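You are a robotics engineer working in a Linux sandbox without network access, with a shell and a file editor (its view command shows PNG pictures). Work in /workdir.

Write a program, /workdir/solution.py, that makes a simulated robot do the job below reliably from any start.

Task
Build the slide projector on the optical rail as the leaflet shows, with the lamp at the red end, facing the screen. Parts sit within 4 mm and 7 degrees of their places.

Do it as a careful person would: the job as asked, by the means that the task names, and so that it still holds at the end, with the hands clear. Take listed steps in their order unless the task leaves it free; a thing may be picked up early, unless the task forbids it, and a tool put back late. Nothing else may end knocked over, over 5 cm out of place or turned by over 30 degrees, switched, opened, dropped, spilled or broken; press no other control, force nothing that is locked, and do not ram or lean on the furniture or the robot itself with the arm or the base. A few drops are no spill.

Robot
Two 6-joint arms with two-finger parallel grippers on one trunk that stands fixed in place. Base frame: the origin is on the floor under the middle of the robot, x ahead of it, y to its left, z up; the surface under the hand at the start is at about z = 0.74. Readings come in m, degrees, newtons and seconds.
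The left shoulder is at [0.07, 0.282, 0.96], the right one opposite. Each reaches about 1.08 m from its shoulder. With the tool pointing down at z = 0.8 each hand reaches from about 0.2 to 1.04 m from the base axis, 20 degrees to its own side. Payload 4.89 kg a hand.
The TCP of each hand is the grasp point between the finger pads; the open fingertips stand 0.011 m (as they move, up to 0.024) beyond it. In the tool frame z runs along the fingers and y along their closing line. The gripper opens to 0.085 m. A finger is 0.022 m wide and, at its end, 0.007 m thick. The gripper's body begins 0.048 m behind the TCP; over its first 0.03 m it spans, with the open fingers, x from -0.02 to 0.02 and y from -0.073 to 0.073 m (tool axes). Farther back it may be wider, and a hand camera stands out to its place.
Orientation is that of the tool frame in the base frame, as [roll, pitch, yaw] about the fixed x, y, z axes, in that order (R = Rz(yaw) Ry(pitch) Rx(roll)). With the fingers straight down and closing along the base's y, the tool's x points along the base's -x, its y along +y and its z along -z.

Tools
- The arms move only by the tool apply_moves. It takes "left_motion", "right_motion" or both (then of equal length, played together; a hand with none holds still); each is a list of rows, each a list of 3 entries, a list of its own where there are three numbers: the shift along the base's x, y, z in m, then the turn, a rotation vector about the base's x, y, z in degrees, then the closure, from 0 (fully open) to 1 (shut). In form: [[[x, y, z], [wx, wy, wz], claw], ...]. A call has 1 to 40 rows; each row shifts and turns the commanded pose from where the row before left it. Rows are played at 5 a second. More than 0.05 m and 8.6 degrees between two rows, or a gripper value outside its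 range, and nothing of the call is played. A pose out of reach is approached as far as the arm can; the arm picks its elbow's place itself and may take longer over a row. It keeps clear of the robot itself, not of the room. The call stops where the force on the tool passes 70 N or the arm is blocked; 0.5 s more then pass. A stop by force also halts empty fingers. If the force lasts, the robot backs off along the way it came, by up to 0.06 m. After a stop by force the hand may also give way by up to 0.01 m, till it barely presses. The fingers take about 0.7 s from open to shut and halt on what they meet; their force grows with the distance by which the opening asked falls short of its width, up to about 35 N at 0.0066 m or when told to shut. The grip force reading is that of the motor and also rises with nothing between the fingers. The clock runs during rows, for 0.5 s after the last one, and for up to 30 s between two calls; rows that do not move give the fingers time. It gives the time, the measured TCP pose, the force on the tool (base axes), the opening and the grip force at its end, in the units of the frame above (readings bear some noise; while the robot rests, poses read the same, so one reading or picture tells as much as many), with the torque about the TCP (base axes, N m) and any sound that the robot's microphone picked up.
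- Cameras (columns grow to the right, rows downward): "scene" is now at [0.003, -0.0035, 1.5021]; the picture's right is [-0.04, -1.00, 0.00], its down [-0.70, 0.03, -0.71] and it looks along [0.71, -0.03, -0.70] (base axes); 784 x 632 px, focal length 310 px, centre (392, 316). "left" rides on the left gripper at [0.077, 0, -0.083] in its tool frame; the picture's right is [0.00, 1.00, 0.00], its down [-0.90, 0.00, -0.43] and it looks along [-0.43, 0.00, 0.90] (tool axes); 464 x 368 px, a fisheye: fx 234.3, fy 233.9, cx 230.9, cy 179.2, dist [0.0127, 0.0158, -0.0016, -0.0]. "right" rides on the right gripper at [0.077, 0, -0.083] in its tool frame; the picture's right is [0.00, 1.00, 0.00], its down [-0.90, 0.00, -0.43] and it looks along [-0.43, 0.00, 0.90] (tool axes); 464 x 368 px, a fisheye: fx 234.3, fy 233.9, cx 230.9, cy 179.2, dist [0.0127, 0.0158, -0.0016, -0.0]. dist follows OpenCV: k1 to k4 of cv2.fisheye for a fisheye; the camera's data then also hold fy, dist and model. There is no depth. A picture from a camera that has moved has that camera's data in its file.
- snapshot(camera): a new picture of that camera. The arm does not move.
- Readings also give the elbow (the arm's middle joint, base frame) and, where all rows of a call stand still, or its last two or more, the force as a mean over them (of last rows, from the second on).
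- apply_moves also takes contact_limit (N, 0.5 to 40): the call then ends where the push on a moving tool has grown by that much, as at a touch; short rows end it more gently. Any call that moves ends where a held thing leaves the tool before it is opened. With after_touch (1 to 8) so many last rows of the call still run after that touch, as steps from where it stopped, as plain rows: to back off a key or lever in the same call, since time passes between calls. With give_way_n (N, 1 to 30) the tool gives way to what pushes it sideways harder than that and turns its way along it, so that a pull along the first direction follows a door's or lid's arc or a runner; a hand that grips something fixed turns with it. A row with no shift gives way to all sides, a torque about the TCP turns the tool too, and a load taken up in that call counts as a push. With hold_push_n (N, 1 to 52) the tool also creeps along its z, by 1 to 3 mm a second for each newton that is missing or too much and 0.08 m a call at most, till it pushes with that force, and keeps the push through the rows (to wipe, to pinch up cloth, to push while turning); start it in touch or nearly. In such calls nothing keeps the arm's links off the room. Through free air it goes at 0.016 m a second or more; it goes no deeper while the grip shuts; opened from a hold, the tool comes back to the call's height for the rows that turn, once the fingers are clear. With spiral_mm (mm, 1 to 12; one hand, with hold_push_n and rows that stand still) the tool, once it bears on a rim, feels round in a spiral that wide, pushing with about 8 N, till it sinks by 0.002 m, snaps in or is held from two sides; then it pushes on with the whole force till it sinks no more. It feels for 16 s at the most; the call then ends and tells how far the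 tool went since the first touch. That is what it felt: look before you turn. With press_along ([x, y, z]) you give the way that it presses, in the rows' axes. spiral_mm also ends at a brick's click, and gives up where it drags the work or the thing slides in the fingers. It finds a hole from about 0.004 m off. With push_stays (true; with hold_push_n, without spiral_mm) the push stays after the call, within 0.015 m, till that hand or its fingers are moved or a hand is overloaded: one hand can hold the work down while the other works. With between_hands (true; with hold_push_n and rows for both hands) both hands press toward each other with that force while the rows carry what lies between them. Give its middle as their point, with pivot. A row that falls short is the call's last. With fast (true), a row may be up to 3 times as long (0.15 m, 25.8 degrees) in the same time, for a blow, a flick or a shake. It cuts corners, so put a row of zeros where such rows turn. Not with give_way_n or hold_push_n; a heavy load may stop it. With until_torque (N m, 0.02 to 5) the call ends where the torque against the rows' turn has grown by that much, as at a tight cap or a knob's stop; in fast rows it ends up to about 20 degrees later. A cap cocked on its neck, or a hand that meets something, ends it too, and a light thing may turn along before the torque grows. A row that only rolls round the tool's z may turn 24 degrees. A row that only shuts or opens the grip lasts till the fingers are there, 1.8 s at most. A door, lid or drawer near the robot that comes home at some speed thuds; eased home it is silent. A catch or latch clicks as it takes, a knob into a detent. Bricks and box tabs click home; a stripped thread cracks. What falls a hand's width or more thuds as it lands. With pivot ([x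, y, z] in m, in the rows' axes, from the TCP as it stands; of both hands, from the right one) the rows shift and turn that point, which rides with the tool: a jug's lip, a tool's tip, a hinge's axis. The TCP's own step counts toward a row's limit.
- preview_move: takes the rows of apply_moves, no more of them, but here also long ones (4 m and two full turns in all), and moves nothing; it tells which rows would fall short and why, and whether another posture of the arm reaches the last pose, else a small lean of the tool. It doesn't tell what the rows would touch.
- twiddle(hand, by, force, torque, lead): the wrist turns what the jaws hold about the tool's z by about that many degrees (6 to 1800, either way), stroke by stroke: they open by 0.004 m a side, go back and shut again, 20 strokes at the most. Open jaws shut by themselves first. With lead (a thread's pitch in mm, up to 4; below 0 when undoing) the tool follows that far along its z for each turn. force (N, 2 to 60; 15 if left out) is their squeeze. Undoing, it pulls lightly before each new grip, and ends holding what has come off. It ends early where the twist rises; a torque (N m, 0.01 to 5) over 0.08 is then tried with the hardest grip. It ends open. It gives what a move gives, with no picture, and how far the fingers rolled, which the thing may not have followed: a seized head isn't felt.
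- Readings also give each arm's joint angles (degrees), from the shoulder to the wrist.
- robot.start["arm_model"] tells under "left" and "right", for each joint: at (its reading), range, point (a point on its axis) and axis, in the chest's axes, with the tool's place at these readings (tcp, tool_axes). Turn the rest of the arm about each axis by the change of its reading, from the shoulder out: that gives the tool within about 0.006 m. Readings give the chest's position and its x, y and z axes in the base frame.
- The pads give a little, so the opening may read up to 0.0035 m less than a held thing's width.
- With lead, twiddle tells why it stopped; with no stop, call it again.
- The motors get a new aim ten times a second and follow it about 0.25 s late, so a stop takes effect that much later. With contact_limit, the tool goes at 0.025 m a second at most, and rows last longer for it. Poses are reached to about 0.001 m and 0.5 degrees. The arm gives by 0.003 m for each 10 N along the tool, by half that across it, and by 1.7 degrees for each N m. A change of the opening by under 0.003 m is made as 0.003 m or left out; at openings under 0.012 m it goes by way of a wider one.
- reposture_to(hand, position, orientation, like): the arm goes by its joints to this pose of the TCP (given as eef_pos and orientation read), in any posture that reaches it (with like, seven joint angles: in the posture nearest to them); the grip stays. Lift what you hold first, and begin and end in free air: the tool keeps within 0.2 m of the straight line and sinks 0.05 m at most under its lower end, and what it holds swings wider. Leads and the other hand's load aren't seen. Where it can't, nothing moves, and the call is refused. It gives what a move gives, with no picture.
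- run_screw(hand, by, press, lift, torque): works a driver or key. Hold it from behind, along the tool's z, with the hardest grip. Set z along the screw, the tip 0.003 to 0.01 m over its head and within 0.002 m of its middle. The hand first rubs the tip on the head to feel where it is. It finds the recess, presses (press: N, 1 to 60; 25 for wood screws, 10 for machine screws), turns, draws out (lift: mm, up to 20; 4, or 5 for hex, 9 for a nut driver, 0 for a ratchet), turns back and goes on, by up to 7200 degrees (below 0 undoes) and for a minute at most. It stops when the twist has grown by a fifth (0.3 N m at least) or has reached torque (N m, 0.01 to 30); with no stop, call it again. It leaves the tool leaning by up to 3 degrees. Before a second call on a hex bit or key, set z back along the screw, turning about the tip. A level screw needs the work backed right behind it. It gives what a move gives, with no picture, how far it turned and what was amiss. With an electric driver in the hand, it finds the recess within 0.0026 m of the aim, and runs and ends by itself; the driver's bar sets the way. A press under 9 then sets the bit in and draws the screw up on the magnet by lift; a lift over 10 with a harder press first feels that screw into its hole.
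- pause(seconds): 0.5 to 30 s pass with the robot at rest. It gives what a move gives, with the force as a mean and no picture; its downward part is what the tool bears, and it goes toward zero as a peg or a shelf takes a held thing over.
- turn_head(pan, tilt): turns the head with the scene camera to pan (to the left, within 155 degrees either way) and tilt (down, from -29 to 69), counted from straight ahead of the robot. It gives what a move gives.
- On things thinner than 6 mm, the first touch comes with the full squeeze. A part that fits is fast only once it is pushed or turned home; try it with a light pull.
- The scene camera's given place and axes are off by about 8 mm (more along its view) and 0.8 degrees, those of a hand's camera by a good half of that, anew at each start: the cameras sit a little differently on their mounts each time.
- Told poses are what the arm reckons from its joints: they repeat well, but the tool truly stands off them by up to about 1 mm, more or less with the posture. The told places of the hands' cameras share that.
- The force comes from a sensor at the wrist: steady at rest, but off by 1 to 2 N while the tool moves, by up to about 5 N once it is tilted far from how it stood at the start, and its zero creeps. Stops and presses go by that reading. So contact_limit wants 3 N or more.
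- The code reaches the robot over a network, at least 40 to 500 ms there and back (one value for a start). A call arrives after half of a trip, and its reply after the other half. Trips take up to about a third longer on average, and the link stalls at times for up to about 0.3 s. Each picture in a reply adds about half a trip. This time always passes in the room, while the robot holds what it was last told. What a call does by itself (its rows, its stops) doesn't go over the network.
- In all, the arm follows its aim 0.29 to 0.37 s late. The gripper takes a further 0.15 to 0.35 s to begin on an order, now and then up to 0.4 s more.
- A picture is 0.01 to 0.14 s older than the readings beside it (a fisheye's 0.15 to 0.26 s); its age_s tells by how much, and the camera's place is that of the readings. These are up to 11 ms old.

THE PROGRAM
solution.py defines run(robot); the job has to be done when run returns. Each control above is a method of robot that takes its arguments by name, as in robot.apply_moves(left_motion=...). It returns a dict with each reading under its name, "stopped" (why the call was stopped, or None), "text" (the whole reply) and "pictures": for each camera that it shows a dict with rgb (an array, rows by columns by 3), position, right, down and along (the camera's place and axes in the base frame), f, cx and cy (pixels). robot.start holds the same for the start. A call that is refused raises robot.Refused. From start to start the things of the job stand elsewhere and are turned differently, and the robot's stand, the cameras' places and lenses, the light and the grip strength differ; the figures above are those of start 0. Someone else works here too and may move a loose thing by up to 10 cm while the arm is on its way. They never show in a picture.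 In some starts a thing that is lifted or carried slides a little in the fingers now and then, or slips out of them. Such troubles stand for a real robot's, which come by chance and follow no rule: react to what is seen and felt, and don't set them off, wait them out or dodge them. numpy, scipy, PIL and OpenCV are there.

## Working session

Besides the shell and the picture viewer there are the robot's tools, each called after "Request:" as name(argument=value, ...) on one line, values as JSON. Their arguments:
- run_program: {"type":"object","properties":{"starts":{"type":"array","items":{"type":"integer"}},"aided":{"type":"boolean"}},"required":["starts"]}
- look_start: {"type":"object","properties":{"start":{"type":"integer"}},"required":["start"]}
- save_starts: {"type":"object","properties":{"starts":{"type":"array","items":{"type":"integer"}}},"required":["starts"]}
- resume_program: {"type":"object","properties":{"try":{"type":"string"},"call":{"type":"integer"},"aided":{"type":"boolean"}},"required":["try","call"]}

Start 0 reads:
time: 0.0
left_eef_pos: [0.6166, 0.3275, 0.9992]
left_orientation: [-180.0, 0.1, 180.0]
left_force: [0.0, 0.0, 0.0]
left_ft_torque: [0.0, 0.0, 0.0]
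left_opening: 0.0853
left_gripper_force: 0.0
left_joint angles: [-4.3, 10.9, 0.0, 99.5, 110.4, 90.0, -4.3]
left_elbow: [0.1411, 0.4191, 1.3769]
right_eef_pos: [0.6301, -0.2005, 1.0234]
right_orientation: [180.0, 0.0, -180.0]
right_force: [0.0, 0.0, 0.0]
right_ft_torque: [0.0, 0.0, 0.0]
right_opening: 0.0853
right_gripper_force: 0.0
right_joint angles: [8.4, 16.1, 0.0, 89.1, 105.3, 90.0, 8.4]
right_elbow: [0.175, -0.396, 1.368]
chest position: [0.0, -0.0002, 0.96]
chest axes: [[1.0, -0.0002, 0.0], [0.0002, 1.0, 0.0], [0.0, 0.0, 1.0]]
head pan, tilt: [-2.3, 44.7]
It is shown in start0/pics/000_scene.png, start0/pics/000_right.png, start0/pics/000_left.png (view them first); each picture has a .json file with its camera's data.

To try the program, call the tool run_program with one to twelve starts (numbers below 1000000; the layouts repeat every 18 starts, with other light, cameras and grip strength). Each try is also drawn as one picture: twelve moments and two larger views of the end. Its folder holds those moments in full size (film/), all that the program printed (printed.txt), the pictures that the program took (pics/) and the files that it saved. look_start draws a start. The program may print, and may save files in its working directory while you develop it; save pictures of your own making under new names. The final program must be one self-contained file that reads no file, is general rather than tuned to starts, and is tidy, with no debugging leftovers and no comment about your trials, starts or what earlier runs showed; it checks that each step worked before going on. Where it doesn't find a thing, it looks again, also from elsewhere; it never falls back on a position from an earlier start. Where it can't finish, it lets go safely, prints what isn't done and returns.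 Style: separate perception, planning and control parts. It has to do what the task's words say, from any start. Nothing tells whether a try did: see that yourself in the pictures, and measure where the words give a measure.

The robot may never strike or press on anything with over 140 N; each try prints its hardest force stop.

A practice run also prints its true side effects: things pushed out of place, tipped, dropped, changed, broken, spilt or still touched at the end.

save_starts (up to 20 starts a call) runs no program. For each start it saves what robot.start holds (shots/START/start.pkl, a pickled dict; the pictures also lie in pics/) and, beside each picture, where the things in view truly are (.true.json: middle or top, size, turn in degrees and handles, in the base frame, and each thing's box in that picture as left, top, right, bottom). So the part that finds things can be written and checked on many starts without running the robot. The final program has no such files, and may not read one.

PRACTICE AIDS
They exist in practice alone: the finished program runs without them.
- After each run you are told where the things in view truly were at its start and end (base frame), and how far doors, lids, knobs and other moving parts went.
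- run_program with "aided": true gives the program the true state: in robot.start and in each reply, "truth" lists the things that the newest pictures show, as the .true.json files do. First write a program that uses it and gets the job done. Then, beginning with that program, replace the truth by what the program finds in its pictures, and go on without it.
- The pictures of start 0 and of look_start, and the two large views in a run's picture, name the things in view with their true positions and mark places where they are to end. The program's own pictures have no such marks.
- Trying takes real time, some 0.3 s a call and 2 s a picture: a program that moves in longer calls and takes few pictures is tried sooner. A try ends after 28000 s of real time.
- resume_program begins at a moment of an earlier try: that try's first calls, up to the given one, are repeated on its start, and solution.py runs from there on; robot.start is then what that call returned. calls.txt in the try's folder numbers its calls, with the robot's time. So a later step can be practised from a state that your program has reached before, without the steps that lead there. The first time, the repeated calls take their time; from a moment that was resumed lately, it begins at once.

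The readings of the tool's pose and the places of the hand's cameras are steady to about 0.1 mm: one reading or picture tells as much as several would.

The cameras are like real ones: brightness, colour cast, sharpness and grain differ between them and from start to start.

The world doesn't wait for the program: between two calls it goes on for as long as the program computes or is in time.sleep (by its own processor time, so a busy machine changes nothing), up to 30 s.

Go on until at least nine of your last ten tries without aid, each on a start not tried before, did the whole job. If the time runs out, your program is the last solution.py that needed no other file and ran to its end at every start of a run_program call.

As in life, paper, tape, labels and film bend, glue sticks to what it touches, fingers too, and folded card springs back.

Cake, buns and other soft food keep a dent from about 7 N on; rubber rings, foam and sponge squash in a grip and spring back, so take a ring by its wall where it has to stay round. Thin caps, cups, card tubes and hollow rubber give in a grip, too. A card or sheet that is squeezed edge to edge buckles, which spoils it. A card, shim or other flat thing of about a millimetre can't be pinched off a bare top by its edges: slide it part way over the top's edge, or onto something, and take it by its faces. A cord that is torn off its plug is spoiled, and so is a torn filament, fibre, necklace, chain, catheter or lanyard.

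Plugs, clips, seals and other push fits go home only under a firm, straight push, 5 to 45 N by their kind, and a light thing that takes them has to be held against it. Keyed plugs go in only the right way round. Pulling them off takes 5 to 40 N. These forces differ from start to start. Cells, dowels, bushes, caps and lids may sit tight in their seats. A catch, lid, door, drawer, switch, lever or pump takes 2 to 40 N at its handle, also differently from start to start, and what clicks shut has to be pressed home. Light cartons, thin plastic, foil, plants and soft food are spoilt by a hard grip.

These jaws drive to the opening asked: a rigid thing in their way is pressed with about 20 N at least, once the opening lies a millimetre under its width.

```bash
cd /workdir; ls -laR . | head -50; cat start0/pics/*.json; nproc; python3 -c "import cv2,scipy,numpy;print(cv2.__version__,scipy.__version__,numpy.__version__)"
```

```text
.:
total 16
drwxr-xr-x  4 agent agent 4096 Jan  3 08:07 .
drwxr-xr-x 22 root  root  4096 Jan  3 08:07 ..
drwxr-xr-x  2 agent agent 4096 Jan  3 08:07 pics
drwxr-xr-x  3 agent agent 4096 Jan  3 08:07 start0

./pics:
total 8
drwxr-xr-x 2 agent agent 4096 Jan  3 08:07 .
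drwxr-xr-x 4 agent agent 4096 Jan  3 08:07 ..

./start0:
total 12
drwxr-xr-x 3 agent agent 4096 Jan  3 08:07 .
drwxr-xr-x 4 agent agent 4096 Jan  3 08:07 ..
drwxr-xr-x 2 agent agent 4096 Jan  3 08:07 pics

./start0/pics:
total 1240
drwxr-xr-x 2 agent agent   4096 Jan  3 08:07 .
drwxr-xr-x 3 agent agent   4096 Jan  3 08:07 ..
-rw-r--r-- 1 agent agent    267 Jan  1  1970 000_left.json
-rw-r--r-- 1 agent agent 240785 Jan  1  1970 000_left.png
-rw-r--r-- 1 agent agent    270 Jan  1  1970 000_right.json
-rw-r--r-- 1 agent agent 247025 Jan  1  1970 000_right.png
-rw-r--r-- 1 agent agent    199 Jan  1  1970 000_scene.json
-rw-r--r-- 1 agent agent 753864 Jan  1  1970 000_scene.png
{"position": [0.5391, 0.3277, 1.082], "right": [-0.001, 1.0, 0.0003], "down": [0.9026, 0.0007, 0.4305], "along": [0.4305, 0.0006, -0.9026], "f": 234.3, "cx": 230.9, "cy": 179.2, "fy": 233.9, "dist": [0.0127, 0.0158, -0.0016, -0.0], "model": "fisheye", "age_s": 0.205}{"position": [0.5525, -0.2006, 1.107], "right": [0.0001, 1.0, -0.0009], "down": [0.9026, 0.0003, 0.4305], "along": [0.4305, -0.0009, -0.9026], "f": 234.3, "cx": 230.9, "cy": 179.2, "fy": 233.9, "dist": [0.0127, 0.0158, -0.0016, -0.0], "model": "fisheye", "age_s": 0.221}{"position": [0.003, -0.0035, 1.5021], "right": [-0.0395, -0.9992, 0.0], "down": [-0.7023, 0.0278, -0.7114], "along": [0.7108, -0.0281, -0.7028], "f": 309.9, "cx": 392.0, "cy": 316.0, "age_s": 0.037}2
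4.12.0 1.16.1 2.3.5
```

View /workdir/start0/pics/000_scene.png

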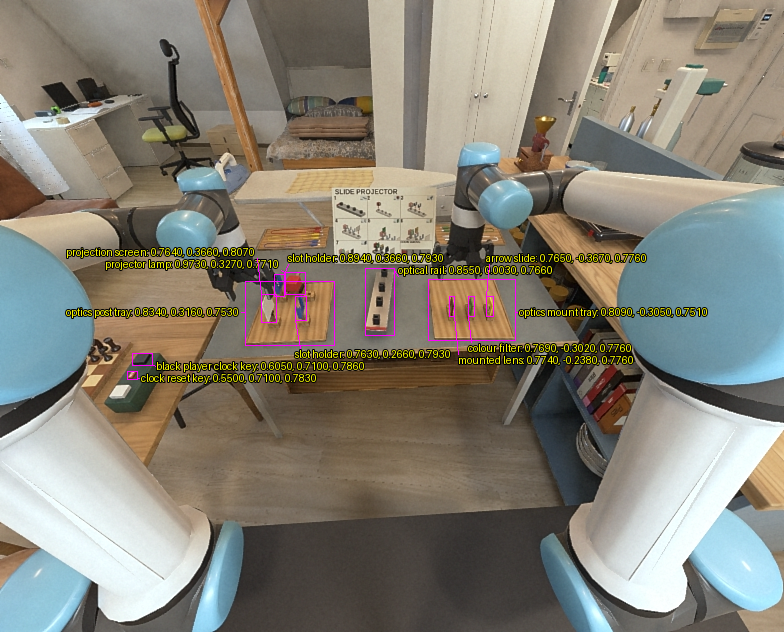

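View /workdir/start0/pics/000_right.png

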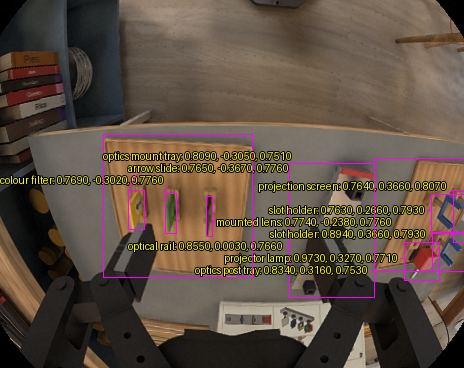

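View /workdir/start0/pics/000_left.png

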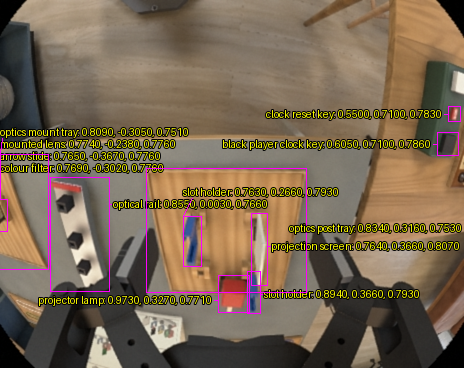

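Request:
save_starts(starts=[0,1,2,3,4,5,6,7,8,9,10,11,12,13,14,15,16,17])

```text
shots/0: start.pkl, pics/000_scene.true.json, pics/000_right.true.json, pics/000_left.true.json
shots/1: start.pkl, pics/000_scene.true.json, pics/000_right.true.json, pics/000_left.true.json
shots/2: start.pkl, pics/000_scene.true.json, pics/000_right.true.json, pics/000_left.true.json
shots/3: start.pkl, pics/000_scene.true.json, pics/000_right.true.json, pics/000_left.true.json
shots/4: start.pkl, pics/000_scene.true.json, pics/000_right.true.json, pics/000_left.true.json
shots/5: start.pkl, pics/000_scene.true.json, pics/000_right.true.json, pics/000_left.true.json
shots/6: start.pkl, pics/000_scene.true.json, pics/000_right.true.json, pics/000_left.true.json
shots/7: start.pkl, pics/000_scene.true.json, pics/000_right.true.json, pics/000_left.true.json
shots/8: start.pkl, pics/000_scene.true.json, pics/000_right.true.json, pics/000_left.true.json
shots/9: start.pkl, pics/000_scene.true.json, pics/000_right.true.json, pics/000_left.true.json
shots/10: start.pkl, pics/000_scene.true.json, pics/000_right.true.json, pics/000_left.true.json
shots/11: start.pkl, pics/000_scene.true.json, pics/000_right.true.json, pics/000_left.true.json
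shots/12: start.pkl, pics/000_scene.true.json, pics/000_right.true.json, pics/000_left.true.json
shots/13: start.pkl, pics/000_scene.true.json, pics/000_right.true.json, pics/000_left.true.json
shots/14: start.pkl, pics/000_scene.true.json, pics/000_right.true.json, pics/000_left.true.json
shots/15: start.pkl, pics/000_scene.true.json, pics/000_right.true.json, pics/000_left.true.json
shots/16: start.pkl, pics/000_scene.true.json, pics/000_right.true.json, pics/000_left.true.json
shots/17: start.pkl, pics/000_scene.true.json, pics/000_right.true.json, pics/000_left.true.json
```

```bash
cd /workdir; ls -R shots | head -40; cat shots/0/pics/*scene*.true.json
```

```text
shots:
0
1
10
11
12
13
14
15
16
17
2
3
4
5
6
7
8
9

shots/0:
pics
start.pkl

shots/0/pics:
000_left.json
000_left.png
000_left.true.json
000_right.json
000_right.png
000_right.true.json
000_scene.json
000_scene.png
000_scene.true.json

shots/1:
pics
start.pkl

shots/1/pics:
{"time_s": 0.0, "things": [{"name": "optical rail", "centre": [0.855, 0.003, 0.766], "size": [0.32, 0.07, 0.052], "yaw": -8.0, "tilt": 0, "foot_top_z": [0.74, 0.792], "box": [365, 268, 394, 335]}, {"name": "projector lamp", "centre": [0.973, 0.327, 0.771], "size": [0.052, 0.06, 0.102], "yaw": -141.0, "tilt": 90, "foot_top_z": [0.745, 0.797], "box": [285, 272, 305, 294]}, {"name": "slot holder", "centre": [0.763, 0.266, 0.793], "size": [0.012, 0.06, 0.096], "yaw": -90.0, "tilt": 0, "foot_top_z": [0.745, 0.841], "box": [295, 296, 306, 320]}, {"name": "slot holder", "centre": [0.894, 0.366, 0.793], "size": [0.012, 0.06, 0.096], "yaw": -90.0, "tilt": 0, "foot_top_z": [0.745, 0.841], "box": [274, 274, 284, 296]}, {"name": "projection screen", "centre": [0.764, 0.366, 0.807], "size": [0.012, 0.08, 0.124], "yaw": -90.0, "tilt": 0, "foot_top_z":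 [0.745, 0.869], "box": [261, 294, 276, 322]}, {"name": "colour filter", "centre": [0.769, -0.302, 0.776], "size": [0.004, 0.05, 0.062], "yaw": -94.0, "tilt": 0, "foot_top_z": [0.745, 0.807], "box": [468, 296, 474, 316]}, {"name": "arrow slide", "centre": [0.765, -0.367, 0.776], "size": [0.004, 0.05, 0.062], "yaw": -94.0, "tilt": 0, "foot_top_z": [0.745, 0.807], "box": [486, 296, 493, 316]}, {"name": "mounted lens", "centre": [0.774, -0.238, 0.776], "size": [0.004, 0.05, 0.062], "yaw": -94.0, "tilt": 0, "foot_top_z": [0.745, 0.807], "box": [449, 296, 454, 316]}, {"name": "optics post tray", "centre": [0.834, 0.316, 0.753], "size": [0.26, 0.31, 0.027], "yaw": -90.0, "tilt": 0, "foot_top_z": [0.74, 0.767], "box": [245, 281, 334, 345]}, {"name": "optics mount tray", "centre": [0.809, -0.305, 0.751], "size": [0.26, 0.31, 0.023], "yaw": -94.0, "tilt": 0, "foot_top_z": [0.74, 0.763], "box": [428, 279, 515, 340]}, {"name": "black player clock key", "centre": [0.605, 0.71, 0.786], "handles": [[0.605, 0.71, 0.792]], "moves": "slides", "axis": [0.0, 0.0, -1.0], "now": -0.0, "shut_open": [0.0, 0.003], "box": [132, 353, 152, 365]}, {"name": "clock reset key", "centre": [0.55, 0.71, 0.783], "handles": [[0.55, 0.71, 0.787]], "moves": "slides", "axis": [0.0, 0.0, -1.0], "now": -0.0, "shut_open": [0.0, 0.003], "box": [127, 371, 137, 379]}]}
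```

```bash
cd /workdir; cat > /tmp/a.py <<'E'
import json,pickle
for s in range(18):
    t=json.load(open(f'shots/{s}/pics/000_scene.true.json'))
    d=pickle.load(open(f'shots/{s}/start.pkl','rb'))
    print('---',s,d['left_eef_pos'],d['right_eef_pos'],d['left_orientation'],d['right_orientation'],d.get('head pan, tilt'),d['chest position'],d['pictures']['scene']['position'])
    for x in t['things']:
        print('  ',x['name'],x['centre'],x.get('size'),x.get('yaw'),x.get('tilt'),x.get('foot_top_z'))
print(d.keys()); print(d['arm_model']); print(d['text'])
E
python3 /tmp/a.py
```

```text
--- 0 [0.6166, 0.3275, 0.9992] [0.6301, -0.2005, 1.0234] [-180.0, 0.1, 180.0] [180.0, 0.0, -180.0] [-2.3, 44.7] [0.0, -0.0002, 0.96] [ 0.003  -0.0035  1.5021]
   optical rail [0.855, 0.003, 0.766] [0.32, 0.07, 0.052] -8.0 0 [0.74, 0.792]
   projector lamp [0.973, 0.327, 0.771] [0.052, 0.06, 0.102] -141.0 90 [0.745, 0.797]
   slot holder [0.763, 0.266, 0.793] [0.012, 0.06, 0.096] -90.0 0 [0.745, 0.841]
   slot holder [0.894, 0.366, 0.793] [0.012, 0.06, 0.096] -90.0 0 [0.745, 0.841]
   projection screen [0.764, 0.366, 0.807] [0.012, 0.08, 0.124] -90.0 0 [0.745, 0.869]
   colour filter [0.769, -0.302, 0.776] [0.004, 0.05, 0.062] -94.0 0 [0.745, 0.807]
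   arrow slide [0.765, -0.367, 0.776] [0.004, 0.05, 0.062] -94.0 0 [0.745, 0.807]
   mounted lens [0.774, -0.238, 0.776] [0.004, 0.05, 0.062] -94.0 0 [0.745, 0.807]
   optics post tray [0.834, 0.316, 0.753] [0.26, 0.31, 0.027] -90.0 0 [0.74, 0.767]
   optics mount tray [0.809, -0.305, 0.751] [0.26, 0.31, 0.023] -94.0 0 [0.74, 0.763]
   black player clock key [0.605, 0.71, 0.786] None None None None
   clock reset key [0.55, 0.71, 0.783] None None None None
--- 1 [0.5052, 0.243, 1.0445] [0.5461, -0.1257, 1.074] [180.0, 0.0, 180.0] [-180.0, 0.0, -180.0] [12.3, 33.7] [-0.0001, -0.0001, 0.9599] [0.0092 0.0208 1.5201]
   optical rail [0.86, 0.02, 0.766] [0.32, 0.07, 0.052] 25.0 0 [0.74, 0.792]
   projector lamp [0.948, 0.333, 0.771] [0.052, 0.06, 0.102] 170.0 90 [0.745, 0.797]
   slot holder [0.748, 0.34, 0.793] [0.012, 0.06, 0.096] -96.0 0 [0.745, 0.841]
   slot holder [0.888, 0.425, 0.793] [0.012, 0.06, 0.096] -96.0 0 [0.745, 0.841]
   projection screen [0.759, 0.44, 0.807] [0.012, 0.08, 0.124] -96.0 0 [0.745, 0.869]
   colour filter [0.795, -0.259, 0.776] [0.004, 0.05, 0.062] -93.0 0 [0.745, 0.807]
   arrow slide [0.792, -0.324, 0.776] [0.004, 0.05, 0.062] -93.0 0 [0.745, 0.807]
   mounted lens [0.799, -0.194, 0.776] [0.004, 0.05, 0.062] -93.0 0 [0.745, 0.807]
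--- 2 [0.5785, 0.4033, 1.0706] [0.5407, -0.1482, 1.0101] [180.0, 0.1, -180.0] [179.9, 0.0, 180.0] [3.8, 45.4] [0.0, -0.0001, 0.9599] [0.0022 0.0058 1.5011]
   optical rail [0.92, 0.112, 0.766] [0.32, 0.07, 0.052] 169.0 0 [0.74, 0.792]
   projector lamp [0.934, 0.323, 0.796] [0.052, 0.06, 0.102] -88.0 0 [0.745, 0.847]
   slot holder [0.804, 0.319, 0.793] [0.012, 0.06, 0.096] -88.0 0 [0.745, 0.841]
   slot holder [0.93, 0.425, 0.793] [0.012, 0.06, 0.096] -88.0 0 [0.745, 0.841]
   projection screen [0.8, 0.419, 0.807] [0.012, 0.08, 0.124] -88.0 0 [0.745, 0.869]
   colour filter [0.839, -0.244, 0.776] [0.004, 0.05, 0.062] -91.0 0 [0.745, 0.807]
   arrow slide [0.838, -0.309, 0.776] [0.004, 0.05, 0.062] -91.0 0 [0.745, 0.807]
   mounted lens [0.84, -0.179, 0.776] [0.004, 0.05, 0.062] -91.0 0 [0.745, 0.807]
   optics mount tray [0.879, -0.245, 0.751] [0.26, 0.31, 0.023] -91.0 0 [0.74, 0.763]
   optics post tray [0.872, 0.372, 0.753] [0.26, 0.31, 0.027] -88.0 0 [0.74, 0.767]
--- 3 [0.5961, 0.2256, 1.0379] [0.5321, -0.1748, 1.0965] [-180.0, 0.0, -180.0] [179.9, 0.0, -180.0] [-8.4, 35.2] [-0.0001, -0.0002, 0.9601] [ 0.0095 -0.0142  1.5176]
   optical rail [0.894, -0.043, 0.766] [0.32, 0.07, 0.052] -53.0 0 [0.74, 0.792]
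   projector lamp [0.943, 0.217, 0.796] [0.052, 0.06, 0.102] -89.0 0 [0.745, 0.847]
   slot holder [0.813, 0.218, 0.793] [0.012, 0.06, 0.096] -89.0 0 [0.745, 0.841]
   slot holder [0.942, 0.319, 0.793] [0.012, 0.06, 0.096] -89.0 0 [0.745, 0.841]
   projection screen [0.812, 0.318, 0.807] [0.012, 0.08, 0.124] -89.0 0 [0.745, 0.869]
   colour filter [0.848, -0.344, 0.776] [0.004, 0.05, 0.062] -91.0 0 [0.745, 0.807]
   arrow slide [0.848, -0.409, 0.776] [0.004, 0.05, 0.062] -91.0 0 [0.745, 0.807]
   mounted lens [0.849, -0.279, 0.776] [0.004, 0.05, 0.062] -91.0 0 [0.745, 0.807]
   optics post tray [0.882, 0.269, 0.753] [0.26, 0.31, 0.027] -89.0 0 [0.74, 0.767]
--- 4 [0.6439, 0.4783, 1.0494] [0.5943, -0.1898, 1.0179] [180.0, 0.1, -180.0] [180.0, 0.0, -180.0] [2.7, 33.4] [0.0001, 0.0001, 0.96] [0.0115 0.0046 1.5206]
   optical rail [0.834, 0.125, 0.766] [0.32, 0.07, 0.052] -159.0 0 [0.74, 0.792]
   projector lamp [0.879, 0.368, 0.796] [0.052, 0.06, 0.102] -92.0 0 [0.745, 0.847]
   slot holder [0.749, 0.374, 0.793] [0.012, 0.06, 0.096] -92.0 0 [0.745, 0.841]
   slot holder [0.882, 0.47, 0.793] [0.012, 0.06, 0.096] -92.0 0 [0.745, 0.841]
   projection screen [0.752, 0.474, 0.807] [0.012, 0.08, 0.124] -92.0 0 [0.745, 0.869]
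   colour filter [0.777, -0.304, 0.776] [0.004, 0.05, 0.062] -85.0 0 [0.745, 0.807]
   arrow slide [0.783, -0.369, 0.776] [0.004, 0.05, 0.062] -85.0 0 [0.745, 0.807]
   mounted lens [0.772, -0.24, 0.776] [0.004, 0.05, 0.062] -85.0 0 [0.745, 0.807]
   optics post tray [0.821, 0.422, 0.753] [0.26, 0.31, 0.027] -92.0 0 [0.74, 0.767]
   optics mount tray [0.817, -0.301, 0.751] [0.26, 0.31, 0.023] -85.0 0 [0.74, 0.763]
   black player clock key [0.605, 0.81, 0.786] None None None None
   clock reset key [0.55, 0.81, 0.783] None None None None
   empty can [0.495, -0.61, 0.957] [0.066, 0.064, 0.115] 180.0 0 [0.9, 1.015]
   white player clock key [0.495, 0.81, 0.786] None None None None
--- 5 [0.5687, 0.3331, 1.0106] [0.5336, -0.1712, 1.0734] [180.0, -0.1, -180.0] [-179.9, 0.0, -179.9] [-6.9, 54.0] [-0.0001, 0.0001, 0.96] [-0.0073 -0.0096  1.4884]
   optical rail [0.789, -0.046, 0.766] [0.32, 0.07, 0.052] -170.0 0 [0.74, 0.792]
   projector lamp [0.848, 0.262, 0.796] [0.052, 0.06, 0.102] -88.0 0 [0.745, 0.847]
   slot holder [0.718, 0.26, 0.793] [0.012, 0.06, 0.096] -88.0 0 [0.745, 0.841]
   slot holder [0.846, 0.364, 0.793] [0.012, 0.06, 0.096] -88.0 0 [0.745, 0.841]
   projection screen [0.716, 0.36, 0.807] [0.012, 0.08, 0.124] -88.0 0 [0.745, 0.869]
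   colour filter [0.748, -0.276, 0.776] [0.004, 0.05, 0.062] -93.0 0 [0.745, 0.807]
   arrow slide [0.745, -0.341, 0.776] [0.004, 0.05, 0.062] -93.0 0 [0.745, 0.807]
   mounted lens [0.751, -0.211, 0.776] [0.004, 0.05, 0.062] -93.0 0 [0.745, 0.807]
   optics post tray [0.787, 0.312, 0.753] [0.26, 0.31, 0.027] -88.0 0 [0.74, 0.767]
   optics mount tray [0.788, -0.278, 0.751] [0.26, 0.31, 0.023] -93.0 0 [0.74, 0.763]
--- 6 [0.3883, 0.61, 1.0082] [0.5877, -0.2176, 1.0811] [180.0, 0.0, 180.0] [-179.9, 0.0, 179.9] [-11.9, 34.2] [0.0001, 0.0001, 0.96] [ 0.0091 -0.02    1.5192]
   optical rail [0.788, -0.021, 0.766] [0.32, 0.07, 0.052] -14.0 0 [0.74, 0.792]
   projector lamp [0.846, 0.2, 0.796] [0.052, 0.06, 0.102] -91.0 0 [0.745, 0.847]
   slot holder [0.716, 0.204, 0.793] [0.012, 0.06, 0.096] -91.0 0 [0.745, 0.841]
   slot holder [0.848, 0.302, 0.793] [0.012, 0.06, 0.096] -91.0 0 [0.745, 0.841]
   projection screen [0.718, 0.304, 0.807] [0.012, 0.08, 0.124] -91.0 0 [0.745, 0.869]
   colour filter [0.731, -0.469, 0.776] [0.004, 0.05, 0.062] -83.0 0 [0.745, 0.807]
   arrow slide [0.739, -0.533, 0.776] [0.004, 0.05, 0.062] -83.0 0 [0.745, 0.807]
   mounted lens [0.722, -0.404, 0.776] [0.004, 0.05, 0.062] -83.0 0 [0.745, 0.807]
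   white player clock key [0.445, 0.66, 0.786] None None None None
   clock reset key [0.5, 0.66, 0.783] None None None None
   black player clock key [0.555, 0.66, 0.786] None None None None
   chess clock [0.5, 0.66, 0.752] [0.17, 0.07, 0.055] 180.0 0 [0.725, 0.78]
--- 7 [0.5511, 0.2504, 0.9978] [0.5258, -0.1942, 1.0593] [-180.0, 0.0, 180.0] [-180.0, 0.0, -180.0] [8.5, 36.5] [-0.0, 0.0, 0.96] [0.0086 0.0142 1.5153]
   optical rail [0.9, -0.05, 0.766] [0.32, 0.07, 0.052] -46.0 0 [0.74, 0.792]
   projector lamp [0.929, 0.256, 0.796] [0.052, 0.06, 0.102] -93.0 0 [0.745, 0.847]
   slot holder [0.8, 0.265, 0.793] [0.012, 0.06, 0.096] -93.0 0 [0.745, 0.841]
   slot holder [0.935, 0.357, 0.793] [0.012, 0.06, 0.096] -93.0 0 [0.745, 0.841]
   projection screen [0.806, 0.365, 0.807] [0.012, 0.08, 0.124] -93.0 0 [0.745, 0.869]
   colour filter [0.843, -0.359, 0.776] [0.004, 0.05, 0.062] -90.0 0 [0.745, 0.807]
   arrow slide [0.843, -0.424, 0.776] [0.004, 0.05, 0.062] -90.0 0 [0.745, 0.807]
   mounted lens [0.844, -0.294, 0.776] [0.004, 0.05, 0.062] -90.0 0 [0.745, 0.807]
   optics post tray [0.873, 0.311, 0.753] [0.26, 0.31, 0.027] -93.0 0 [0.74, 0.767]
--- 8 [0.681, 0.2391, 1.0375] [0.6362, -0.2759, 1.0197] [180.0, 0.0, -180.0] [180.0, 0.0, 180.0] [-4.5, 43.3] [0.0, -0.0002, 0.96] [ 0.004  -0.0071  1.5044]
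   optical rail [0.846, -0.057, 0.766] [0.32, 0.07, 0.052] -45.0 0 [0.74, 0.792]
   projector lamp [0.998, 0.186, 0.774] [0.052, 0.06, 0.102] 131.0 89 [0.747, 0.801]
   slot holder [0.806, 0.21, 0.793] [0.012, 0.06, 0.096] -90.0 0 [0.745, 0.841]
   slot holder [0.936, 0.309, 0.793] [0.012, 0.06, 0.096] -90.0 0 [0.745, 0.841]
   projection screen [0.806, 0.31, 0.807] [0.012, 0.08, 0.124] -90.0 0 [0.745, 0.869]
   colour filter [0.837, -0.386, 0.776] [0.004, 0.05, 0.062] -91.0 0 [0.745, 0.807]
   arrow slide [0.836, -0.451, 0.776] [0.004, 0.05, 0.062] -91.0 0 [0.745, 0.807]
   mounted lens [0.837, -0.321, 0.776] [0.004, 0.05, 0.062] -91.0 0 [0.745, 0.807]
   optics post tray [0.876, 0.26, 0.753] [0.26, 0.31, 0.027] -90.0 0 [0.74, 0.767]
   optics mount tray [0.877, -0.386, 0.751] [0.26, 0.31, 0.023] -91.0 0 [0.74, 0.763]
--- 9 [0.5264, 0.2969, 1.0681] [0.5407, -0.1485, 1.0852] [-179.9, 0.0, -180.0] [180.0, 0.0, 180.0] [5.7, 51.8] [-0.0, -0.0001, 0.9601] [-0.0046  0.0081  1.4915]
   optical rail [0.813, 0.032, 0.766] [0.32, 0.07, 0.052] -132.0 0 [0.74, 0.792]
   projector lamp [0.825, 0.288, 0.796] [0.052, 0.06, 0.102] -89.0 0 [0.745, 0.847]
   slot holder [0.695, 0.288, 0.793] [0.012, 0.06, 0.096] -89.0 0 [0.745, 0.841]
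   slot holder [0.824, 0.39, 0.793] [0.012, 0.06, 0.096] -89.0 0 [0.745, 0.841]
   projection screen [0.694, 0.388, 0.807] [0.012, 0.08, 0.124] -89.0 0 [0.745, 0.869]
   colour filter [0.754, -0.297, 0.776] [0.004, 0.05, 0.062] -89.0 0 [0.745, 0.807]
   arrow slide [0.755, -0.362, 0.776] [0.004, 0.05, 0.062] -89.0 0 [0.745, 0.807]
   mounted lens [0.752, -0.232, 0.776] [0.004, 0.05, 0.062] -89.0 0 [0.745, 0.807]
   optics post tray [0.764, 0.339, 0.753] [0.26, 0.31, 0.027] -89.0 0 [0.74, 0.767]
   optics mount tray [0.794, -0.296, 0.751] [0.26, 0.31, 0.023] -89.0 0 [0.74, 0.763]
--- 10 [0.5283, 0.3533, 1.0724] [0.5938, -0.096, 1.0227] [180.0, 0.0, -180.0] [-180.0, 0.0, 180.0] [7.4, 45.5] [-0.0001, -0.0001, 0.9602] [1.5000e-03 1.1400e-02 1.5008e+00]
   optical rail [0.854, 0.062, 0.766] [0.32, 0.07, 0.052] -23.0 0 [0.74, 0.792]
   projector lamp [0.926, 0.305, 0.775] [0.052, 0.06, 0.102] -62.0 90 [0.738, 0.812]
   slot holder [0.761, 0.345, 0.793] [0.012, 0.06, 0.096] -90.0 0 [0.745, 0.841]
   slot holder [0.891, 0.445, 0.793] [0.012, 0.06, 0.096] -90.0 0 [0.745, 0.841]
   projection screen [0.761, 0.445, 0.807] [0.012, 0.08, 0.124] -90.0 0 [0.745, 0.869]
   colour filter [0.769, -0.24, 0.776] [0.004, 0.05, 0.062] -91.0 0 [0.745, 0.807]
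   arrow slide [0.768, -0.305, 0.776] [0.004, 0.05, 0.062] -91.0 0 [0.745, 0.807]
   mounted lens [0.77, -0.175, 0.776] [0.004, 0.05, 0.062] -91.0 0 [0.745, 0.807]
   optics mount tray [0.809, -0.24, 0.751] [0.26, 0.31, 0.023] -91.0 0 [0.74, 0.763]
   optics post tray [0.831, 0.395, 0.753] [0.26, 0.31, 0.027] -90.0 0 [0.74, 0.767]
--- 11 [0.6886, 0.3449, 1.0496] [0.5412, -0.1458, 1.0968] [180.0, 0.0, -180.0] [179.9, 0.1, 179.9] [2.2, 44.3] [0.0001, -0.0001, 0.96] [0.0032 0.0034 1.5027]
   optical rail [0.77, 0.031, 0.766] [0.32, 0.07, 0.052] -14.0 0 [0.74, 0.792]
   projector lamp [0.834, 0.296, 0.796] [0.052, 0.06, 0.102] -93.0 0 [0.745, 0.847]
   slot holder [0.705, 0.306, 0.793] [0.012, 0.06, 0.096] -93.0 0 [0.745, 0.841]
   slot holder [0.84, 0.398, 0.793] [0.012, 0.06, 0.096] -93.0 0 [0.745, 0.841]
   projection screen [0.71, 0.406, 0.807] [0.012, 0.08, 0.124] -93.0 0 [0.745, 0.869]
   colour filter [0.732, -0.294, 0.776] [0.004, 0.05, 0.062] -89.0 0 [0.745, 0.807]
   arrow slide [0.733, -0.359, 0.776] [0.004, 0.05, 0.062] -89.0 0 [0.745, 0.807]
   mounted lens [0.732, -0.229, 0.776] [0.004, 0.05, 0.062] -89.0 0 [0.745, 0.807]
   optics post tray [0.777, 0.352, 0.753] [0.26, 0.31, 0.027] -93.0 0 [0.74, 0.767]
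   optics mount tray [0.772, -0.293, 0.751] [0.26, 0.31, 0.023] -89.0 0 [0.74, 0.763]
--- 12 [0.3536, 0.6724, 1.0149] [0.5545, -0.0838, 1.0569] [-179.9, -0.1, 180.0] [180.0, 0.1, 180.0] [7.2, 36.4] [-0.0001, -0.0001, 0.9604] [0.009  0.0119 1.5155]
   optical rail [0.904, 0.097, 0.766] [0.32, 0.07, 0.052] 141.0 0 [0.74, 0.792]
   projector lamp [1.031, 0.408, 0.771] [0.052, 0.06, 0.102] -175.0 90 [0.745, 0.797]
   slot holder [0.822, 0.382, 0.793] [0.012, 0.06, 0.096] -89.0 0 [0.745, 0.841]
   slot holder [0.949, 0.484, 0.793] [0.012, 0.06, 0.096] -89.0 0 [0.745, 0.841]
   projection screen [0.819, 0.481, 0.807] [0.012, 0.08, 0.124] -89.0 0 [0.745, 0.869]
   colour filter [0.845, -0.183, 0.776] [0.004, 0.05, 0.062] -93.0 0 [0.745, 0.807]
   arrow slide [0.841, -0.247, 0.776] [0.004, 0.05, 0.062] -93.0 0 [0.745, 0.807]
   mounted lens [0.848, -0.118, 0.776] [0.004, 0.05, 0.062] -93.0 0 [0.745, 0.807]
   white player clock key [0.545, 0.86, 0.786] None None None None
   chess clock [0.6, 0.86, 0.752] [0.17, 0.07, 0.055] 180.0 0 [0.725, 0.78]
--- 13 [0.5322, 0.1757, 1.0382] [0.529, -0.1847, 1.055] [180.0, 0.1, -180.0] [180.0, 0.0, -180.0] [-1.4, 44.0] [0.0001, 0.0, 0.96] [ 0.0036 -0.0022  1.5032]
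   optical rail [0.797, -0.079, 0.766] [0.32, 0.07, 0.052] 35.0 0 [0.74, 0.792]
   projector lamp [0.914, 0.216, 0.771] [0.052, 0.06, 0.102] 172.0 90 [0.745, 0.797]
   slot holder [0.705, 0.199, 0.793] [0.012, 0.06, 0.096] -90.0 0 [0.745, 0.841]
   slot holder [0.835, 0.299, 0.793] [0.012, 0.06, 0.096] -90.0 0 [0.745, 0.841]
   projection screen [0.705, 0.299, 0.807] [0.012, 0.08, 0.124] -90.0 0 [0.745, 0.869]
   colour filter [0.731, -0.38, 0.776] [0.004, 0.05, 0.062] -94.0 0 [0.745, 0.807]
   arrow slide [0.727, -0.445, 0.776] [0.004, 0.05, 0.062] -94.0 0 [0.745, 0.807]
   mounted lens [0.735, -0.316, 0.776] [0.004, 0.05, 0.062] -94.0 0 [0.745, 0.807]
   optics post tray [0.775, 0.249, 0.753] [0.26, 0.31, 0.027] -90.0 0 [0.74, 0.767]
   optics mount tray [0.771, -0.383, 0.751] [0.26, 0.31, 0.023] -94.0 0 [0.74, 0.763]
--- 14 [0.5835, 0.4108, 1.0614] [0.5309, -0.1816, 1.0664] [-180.0, 0.0, -180.0] [-180.0, 0.0, 179.9] [2.8, 34.4] [0.0, 0.0, 0.9601] [0.0109 0.0047 1.5188]
   optical rail [0.786, 0.066, 0.766] [0.32, 0.07, 0.052] -21.0 0 [0.74, 0.792]
   projector lamp [0.85, 0.321, 0.796] [0.052, 0.06, 0.102] -89.0 0 [0.745, 0.847]
   slot holder [0.72, 0.321, 0.793] [0.012, 0.06, 0.096] -89.0 0 [0.745, 0.841]
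   slot holder [0.848, 0.423, 0.793] [0.012, 0.06, 0.096] -89.0 0 [0.745, 0.841]
   projection screen [0.718, 0.421, 0.807] [0.012, 0.08, 0.124] -89.0 0 [0.745, 0.869]
   colour filter [0.735, -0.244, 0.776] [0.004, 0.05, 0.062] -89.0 0 [0.745, 0.807]
   arrow slide [0.736, -0.309, 0.776] [0.004, 0.05, 0.062] -89.0 0 [0.745, 0.807]
   mounted lens [0.734, -0.179, 0.776] [0.004, 0.05, 0.062] -89.0 0 [0.745, 0.807]
   optics post tray [0.789, 0.372, 0.753] [0.26, 0.31, 0.027] -89.0 0 [0.74, 0.767]
   optics mount tray [0.775, -0.244, 0.751] [0.26, 0.31, 0.023] -89.0 0 [0.74, 0.763]
--- 15 [0.5395, 0.3902, 1.0537] [0.5518, -0.0974, 1.0076] [-180.0, 0.0, 180.0] [-180.0, 0.0, -180.0] [9.8, 40.9] [0.0002, -0.0, 0.9601] [0.0049 0.0157 1.5081]
   optical rail [0.801, 0.08, 0.766] [0.32, 0.07, 0.052] -3.0 0 [0.74, 0.792]
   projector lamp [0.841, 0.352, 0.796] [0.052, 0.06, 0.102] -94.0 0 [0.745, 0.847]
   slot holder [0.711, 0.363, 0.793] [0.012, 0.06, 0.096] -94.0 0 [0.745, 0.841]
   slot holder [0.848, 0.454, 0.793] [0.012, 0.06, 0.096] -94.0 0 [0.745, 0.841]
   projection screen [0.718, 0.463, 0.807] [0.012, 0.08, 0.124] -94.0 0 [0.745, 0.869]
   colour filter [0.744, -0.23, 0.776] [0.004, 0.05, 0.062] -91.0 0 [0.745, 0.807]
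   arrow slide [0.743, -0.295, 0.776] [0.004, 0.05, 0.062] -91.0 0 [0.745, 0.807]
   mounted lens [0.745, -0.165, 0.776] [0.004, 0.05, 0.062] -91.0 0 [0.745, 0.807]
   optics mount tray [0.784, -0.231, 0.751] [0.26, 0.31, 0.023] -91.0 0 [0.74, 0.763]
   optics post tray [0.785, 0.408, 0.753] [0.26, 0.31, 0.027] -94.0 0 [0.74, 0.767]
--- 16 [0.6652, 0.3197, 1.0938] [0.5456, -0.1285, 1.0443] [-180.0, 0.0, -180.0] [179.9, 0.0, -180.0] [3.5, 43.9] [0.0001, 0.0001, 0.9601] [0.0036 0.0054 1.5033]
   optical rail [0.816, 0.02, 0.766] [0.32, 0.07, 0.052] 164.0 0 [0.74, 0.792]
   projector lamp [0.832, 0.326, 0.796] [0.052, 0.06, 0.102] -93.0 0 [0.745, 0.847]
   slot holder [0.702, 0.335, 0.793] [0.012, 0.06, 0.096] -93.0 0 [0.745, 0.841]
   slot holder [0.838, 0.428, 0.793] [0.012, 0.06, 0.096] -93.0 0 [0.745, 0.841]
   projection screen [0.708, 0.435, 0.807] [0.012, 0.08, 0.124] -93.0 0 [0.745, 0.869]
   colour filter [0.74, -0.298, 0.776] [0.004, 0.05, 0.062] -90.0 0 [0.745, 0.807]
   arrow slide [0.74, -0.363, 0.776] [0.004, 0.05, 0.062] -90.0 0 [0.745, 0.807]
   mounted lens [0.74, -0.233, 0.776] [0.004, 0.05, 0.062] -90.0 0 [0.745, 0.807]
   optics post tray [0.775, 0.381, 0.753] [0.26, 0.31, 0.027] -93.0 0 [0.74, 0.767]
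   optics mount tray [0.78, -0.298, 0.751] [0.26, 0.31, 0.023] -90.0 0 [0.74, 0.763]
--- 17 [0.5474, 0.278, 1.0888] [0.6199, -0.1948, 1.0103] [180.0, 0.0, 179.9] [180.0, 0.0, 180.0] [4.9, 42.9] [-0.0002, -0.0001, 0.9599] [0.0043 0.0078 1.505 ]
   optical rail [0.79, 0.078, 0.766] [0.32, 0.07, 0.052] -113.0 0 [0.74, 0.792]
   projector lamp [0.933, 0.289, 0.775] [0.052, 0.06, 0.102] -62.0 88 [0.737, 0.813]
   slot holder [0.767, 0.342, 0.793] [0.012, 0.06, 0.096] -89.0 0 [0.745, 0.841]
   slot holder [0.896, 0.443, 0.793] [0.012, 0.06, 0.096] -89.0 0 [0.745, 0.841]
   projection screen [0.766, 0.442, 0.807] [0.012, 0.08, 0.124] -89.0 0 [0.745, 0.869]
   colour filter [0.794, -0.249, 0.776] [0.004, 0.05, 0.062] -92.0 0 [0.745, 0.807]
   arrow slide [0.792, -0.314, 0.776] [0.004, 0.05, 0.062] -92.0 0 [0.745, 0.807]
   mounted lens [0.795, -0.184, 0.776] [0.004, 0.05, 0.062] -92.0 0 [0.745, 0.807]
   optics mount tray [0.834, -0.25, 0.751] [0.26, 0.31, 0.023] -92.0 0 [0.74, 0.763]
   empty can [0.495, -0.61, 0.957] [0.066, 0.064, 0.115] 180.0 0 [0.9, 1.015]
dict_keys(['stopped', 'text', 'time', 'left_eef_pos', 'left_orientation', 'left_force', 'left_ft_torque', 'left_opening', 'left_gripper_force', 'left_joint angles', 'left_elbow', 'right_eef_pos', 'right_orientation', 'right_force', 'right_ft_torque', 'right_opening', 'right_gripper_force', 'right_joint angles', 'right_elbow', 'chest position', 'chest axes', 'head pan, tilt', 'pictures', 'arm_model'])
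{'left': {'at': [0.91, 0.2, 0.0, 97.75, 97.91, 89.98, 0.86], 'range': [[-170.0, 170.0], [-95.0, 112.0], [0.0, 0.0], [2.0, 164.0], [-66.0, 273.0], [-170.0, 170.0], [-175.0, 175.0]], 'point': [[0.06, 0.42, 0.0], [0.0578, 0.282, 0.0], [0.0578, 0.282, 0.0], [0.0613, 0.413, 0.425], [0.4495, 0.4068, 0.3708], [0.4475, 0.2798, 0.3708], [0.5474, 0.2782, 0.2708]], 'axis': [[0.0, 0.0, -1.0], [0.0158, 0.9999, 0.0], [0.0, 0.0, 0.0], [0.0158, 0.9999, 0.0], [-0.0158, -0.9999, 0.0], [0.9999, -0.0158, -0.0006], [0.0006, 0.0004, 1.0]], 'slides': [False, False, False, False, False, False, False], 'tcp': [0.5474, 0.2782, 0.1287], 'tool_axes': [[-1.0, 0.0008, 0.0006], [0.0008, 1.0, -0.0004], [-0.0006, -0.0004, -1.0]]}, 'right': {'at': [9.1, 15.63, 0.0, 91.73, 107.37, 90.01, 9.14], 'range': [[-170.0, 170.0], [-95.0, 112.0], [0.0, 0.0], [2.0, 164.0], [-66.0, 273.0], [-170.0, 170.0], [-175.0, 175.0]], 'point': [[0.06, -0.42, 0.0], [0.0382, -0.2837, 0.0], [0.0382, -0.2837, 0.0], [0.1719, -0.395, 0.4093], [0.5414, -0.3358, 0.2924], [0.5213, -0.2104, 0.2924], [0.62, -0.1946, 0.1924]], 'axis': [[0.0, 0.0, 1.0], [-0.1582, 0.9874, 0.0], [0.0, 0.0, 0.0], [-0.1582, 0.9874, 0.0], [0.1582, -0.9874, 0.0], [-0.9874, -0.1582, -0.0002], [0.0002, -0.0001, -1.0]], 'slides': [False, False, False, False, False, False, False], 'tcp': [0.6201, -0.1946, 0.0503], 'tool_axes': [[-1.0, 0.0006, -0.0002], [0.0006, 1.0, -0.0001], [0.0002, -0.0001, -1.0]]}}
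time: 0.0
left_eef_pos: [0.5474, 0.278, 1.0888]
left_orientation: [180.0, 0.0, 179.9]
left_force: [0.0, 0.0, 0.0]
left_ft_torque: [0.0, 0.0, 0.0]
left_opening: 0.0851
left_gripper_force: 0.1
left_joint angles: [0.9, 0.2, 0.0, 97.7, 97.9, 90.0, 0.9]
left_elbow: [0.061, 0.413, 1.385]
right_eef_pos: [0.6199, -0.1948, 1.0103]
right_orientation: [180.0, 0.0, 180.0]
right_force: [0.0, 0.0, 0.0]
right_ft_torque: [0.0, 0.0, 0.0]
right_opening: 0.0851
right_gripper_force: 0.0
right_joint angles: [9.1, 15.6, 0.0, 91.7, 107.4, 90.0, 9.1]
right_elbow: [0.1718, -0.395, 1.3689]
chest position: [-0.0002, -0.0001, 0.9599]
chest axes: [[1.0, -0.0002, 0.0], [0.0002, 1.0, 0.0], [0.0, 0.0, 1.0]]
head pan, tilt: [4.9, 42.9]
```

```bash
cd /workdir; mkdir -p v; cat > /tmp/b.py <<'E'
import cv2,numpy as np
for k in range(3):
    ims=[]
    for s in range(6*k,6*k+6):
        im=cv2.imread(f'shots/{s}/pics/000_scene.png')[160:390,200:580]
        im=cv2.resize(im,None,fx=2.4,fy=2.4,interpolation=cv2.INTER_CUBIC)
        cv2.putText(im,str(s),(10,30),0,1,(0,255,255),2)
        ims.append(im)
    cv2.imwrite(f'v/sc{k}.png',np.vstack([np.hstack(ims[i:i+2]) for i in (0,2,4)]))
E
python3 /tmp/b.py
```

```text
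(no output)
```

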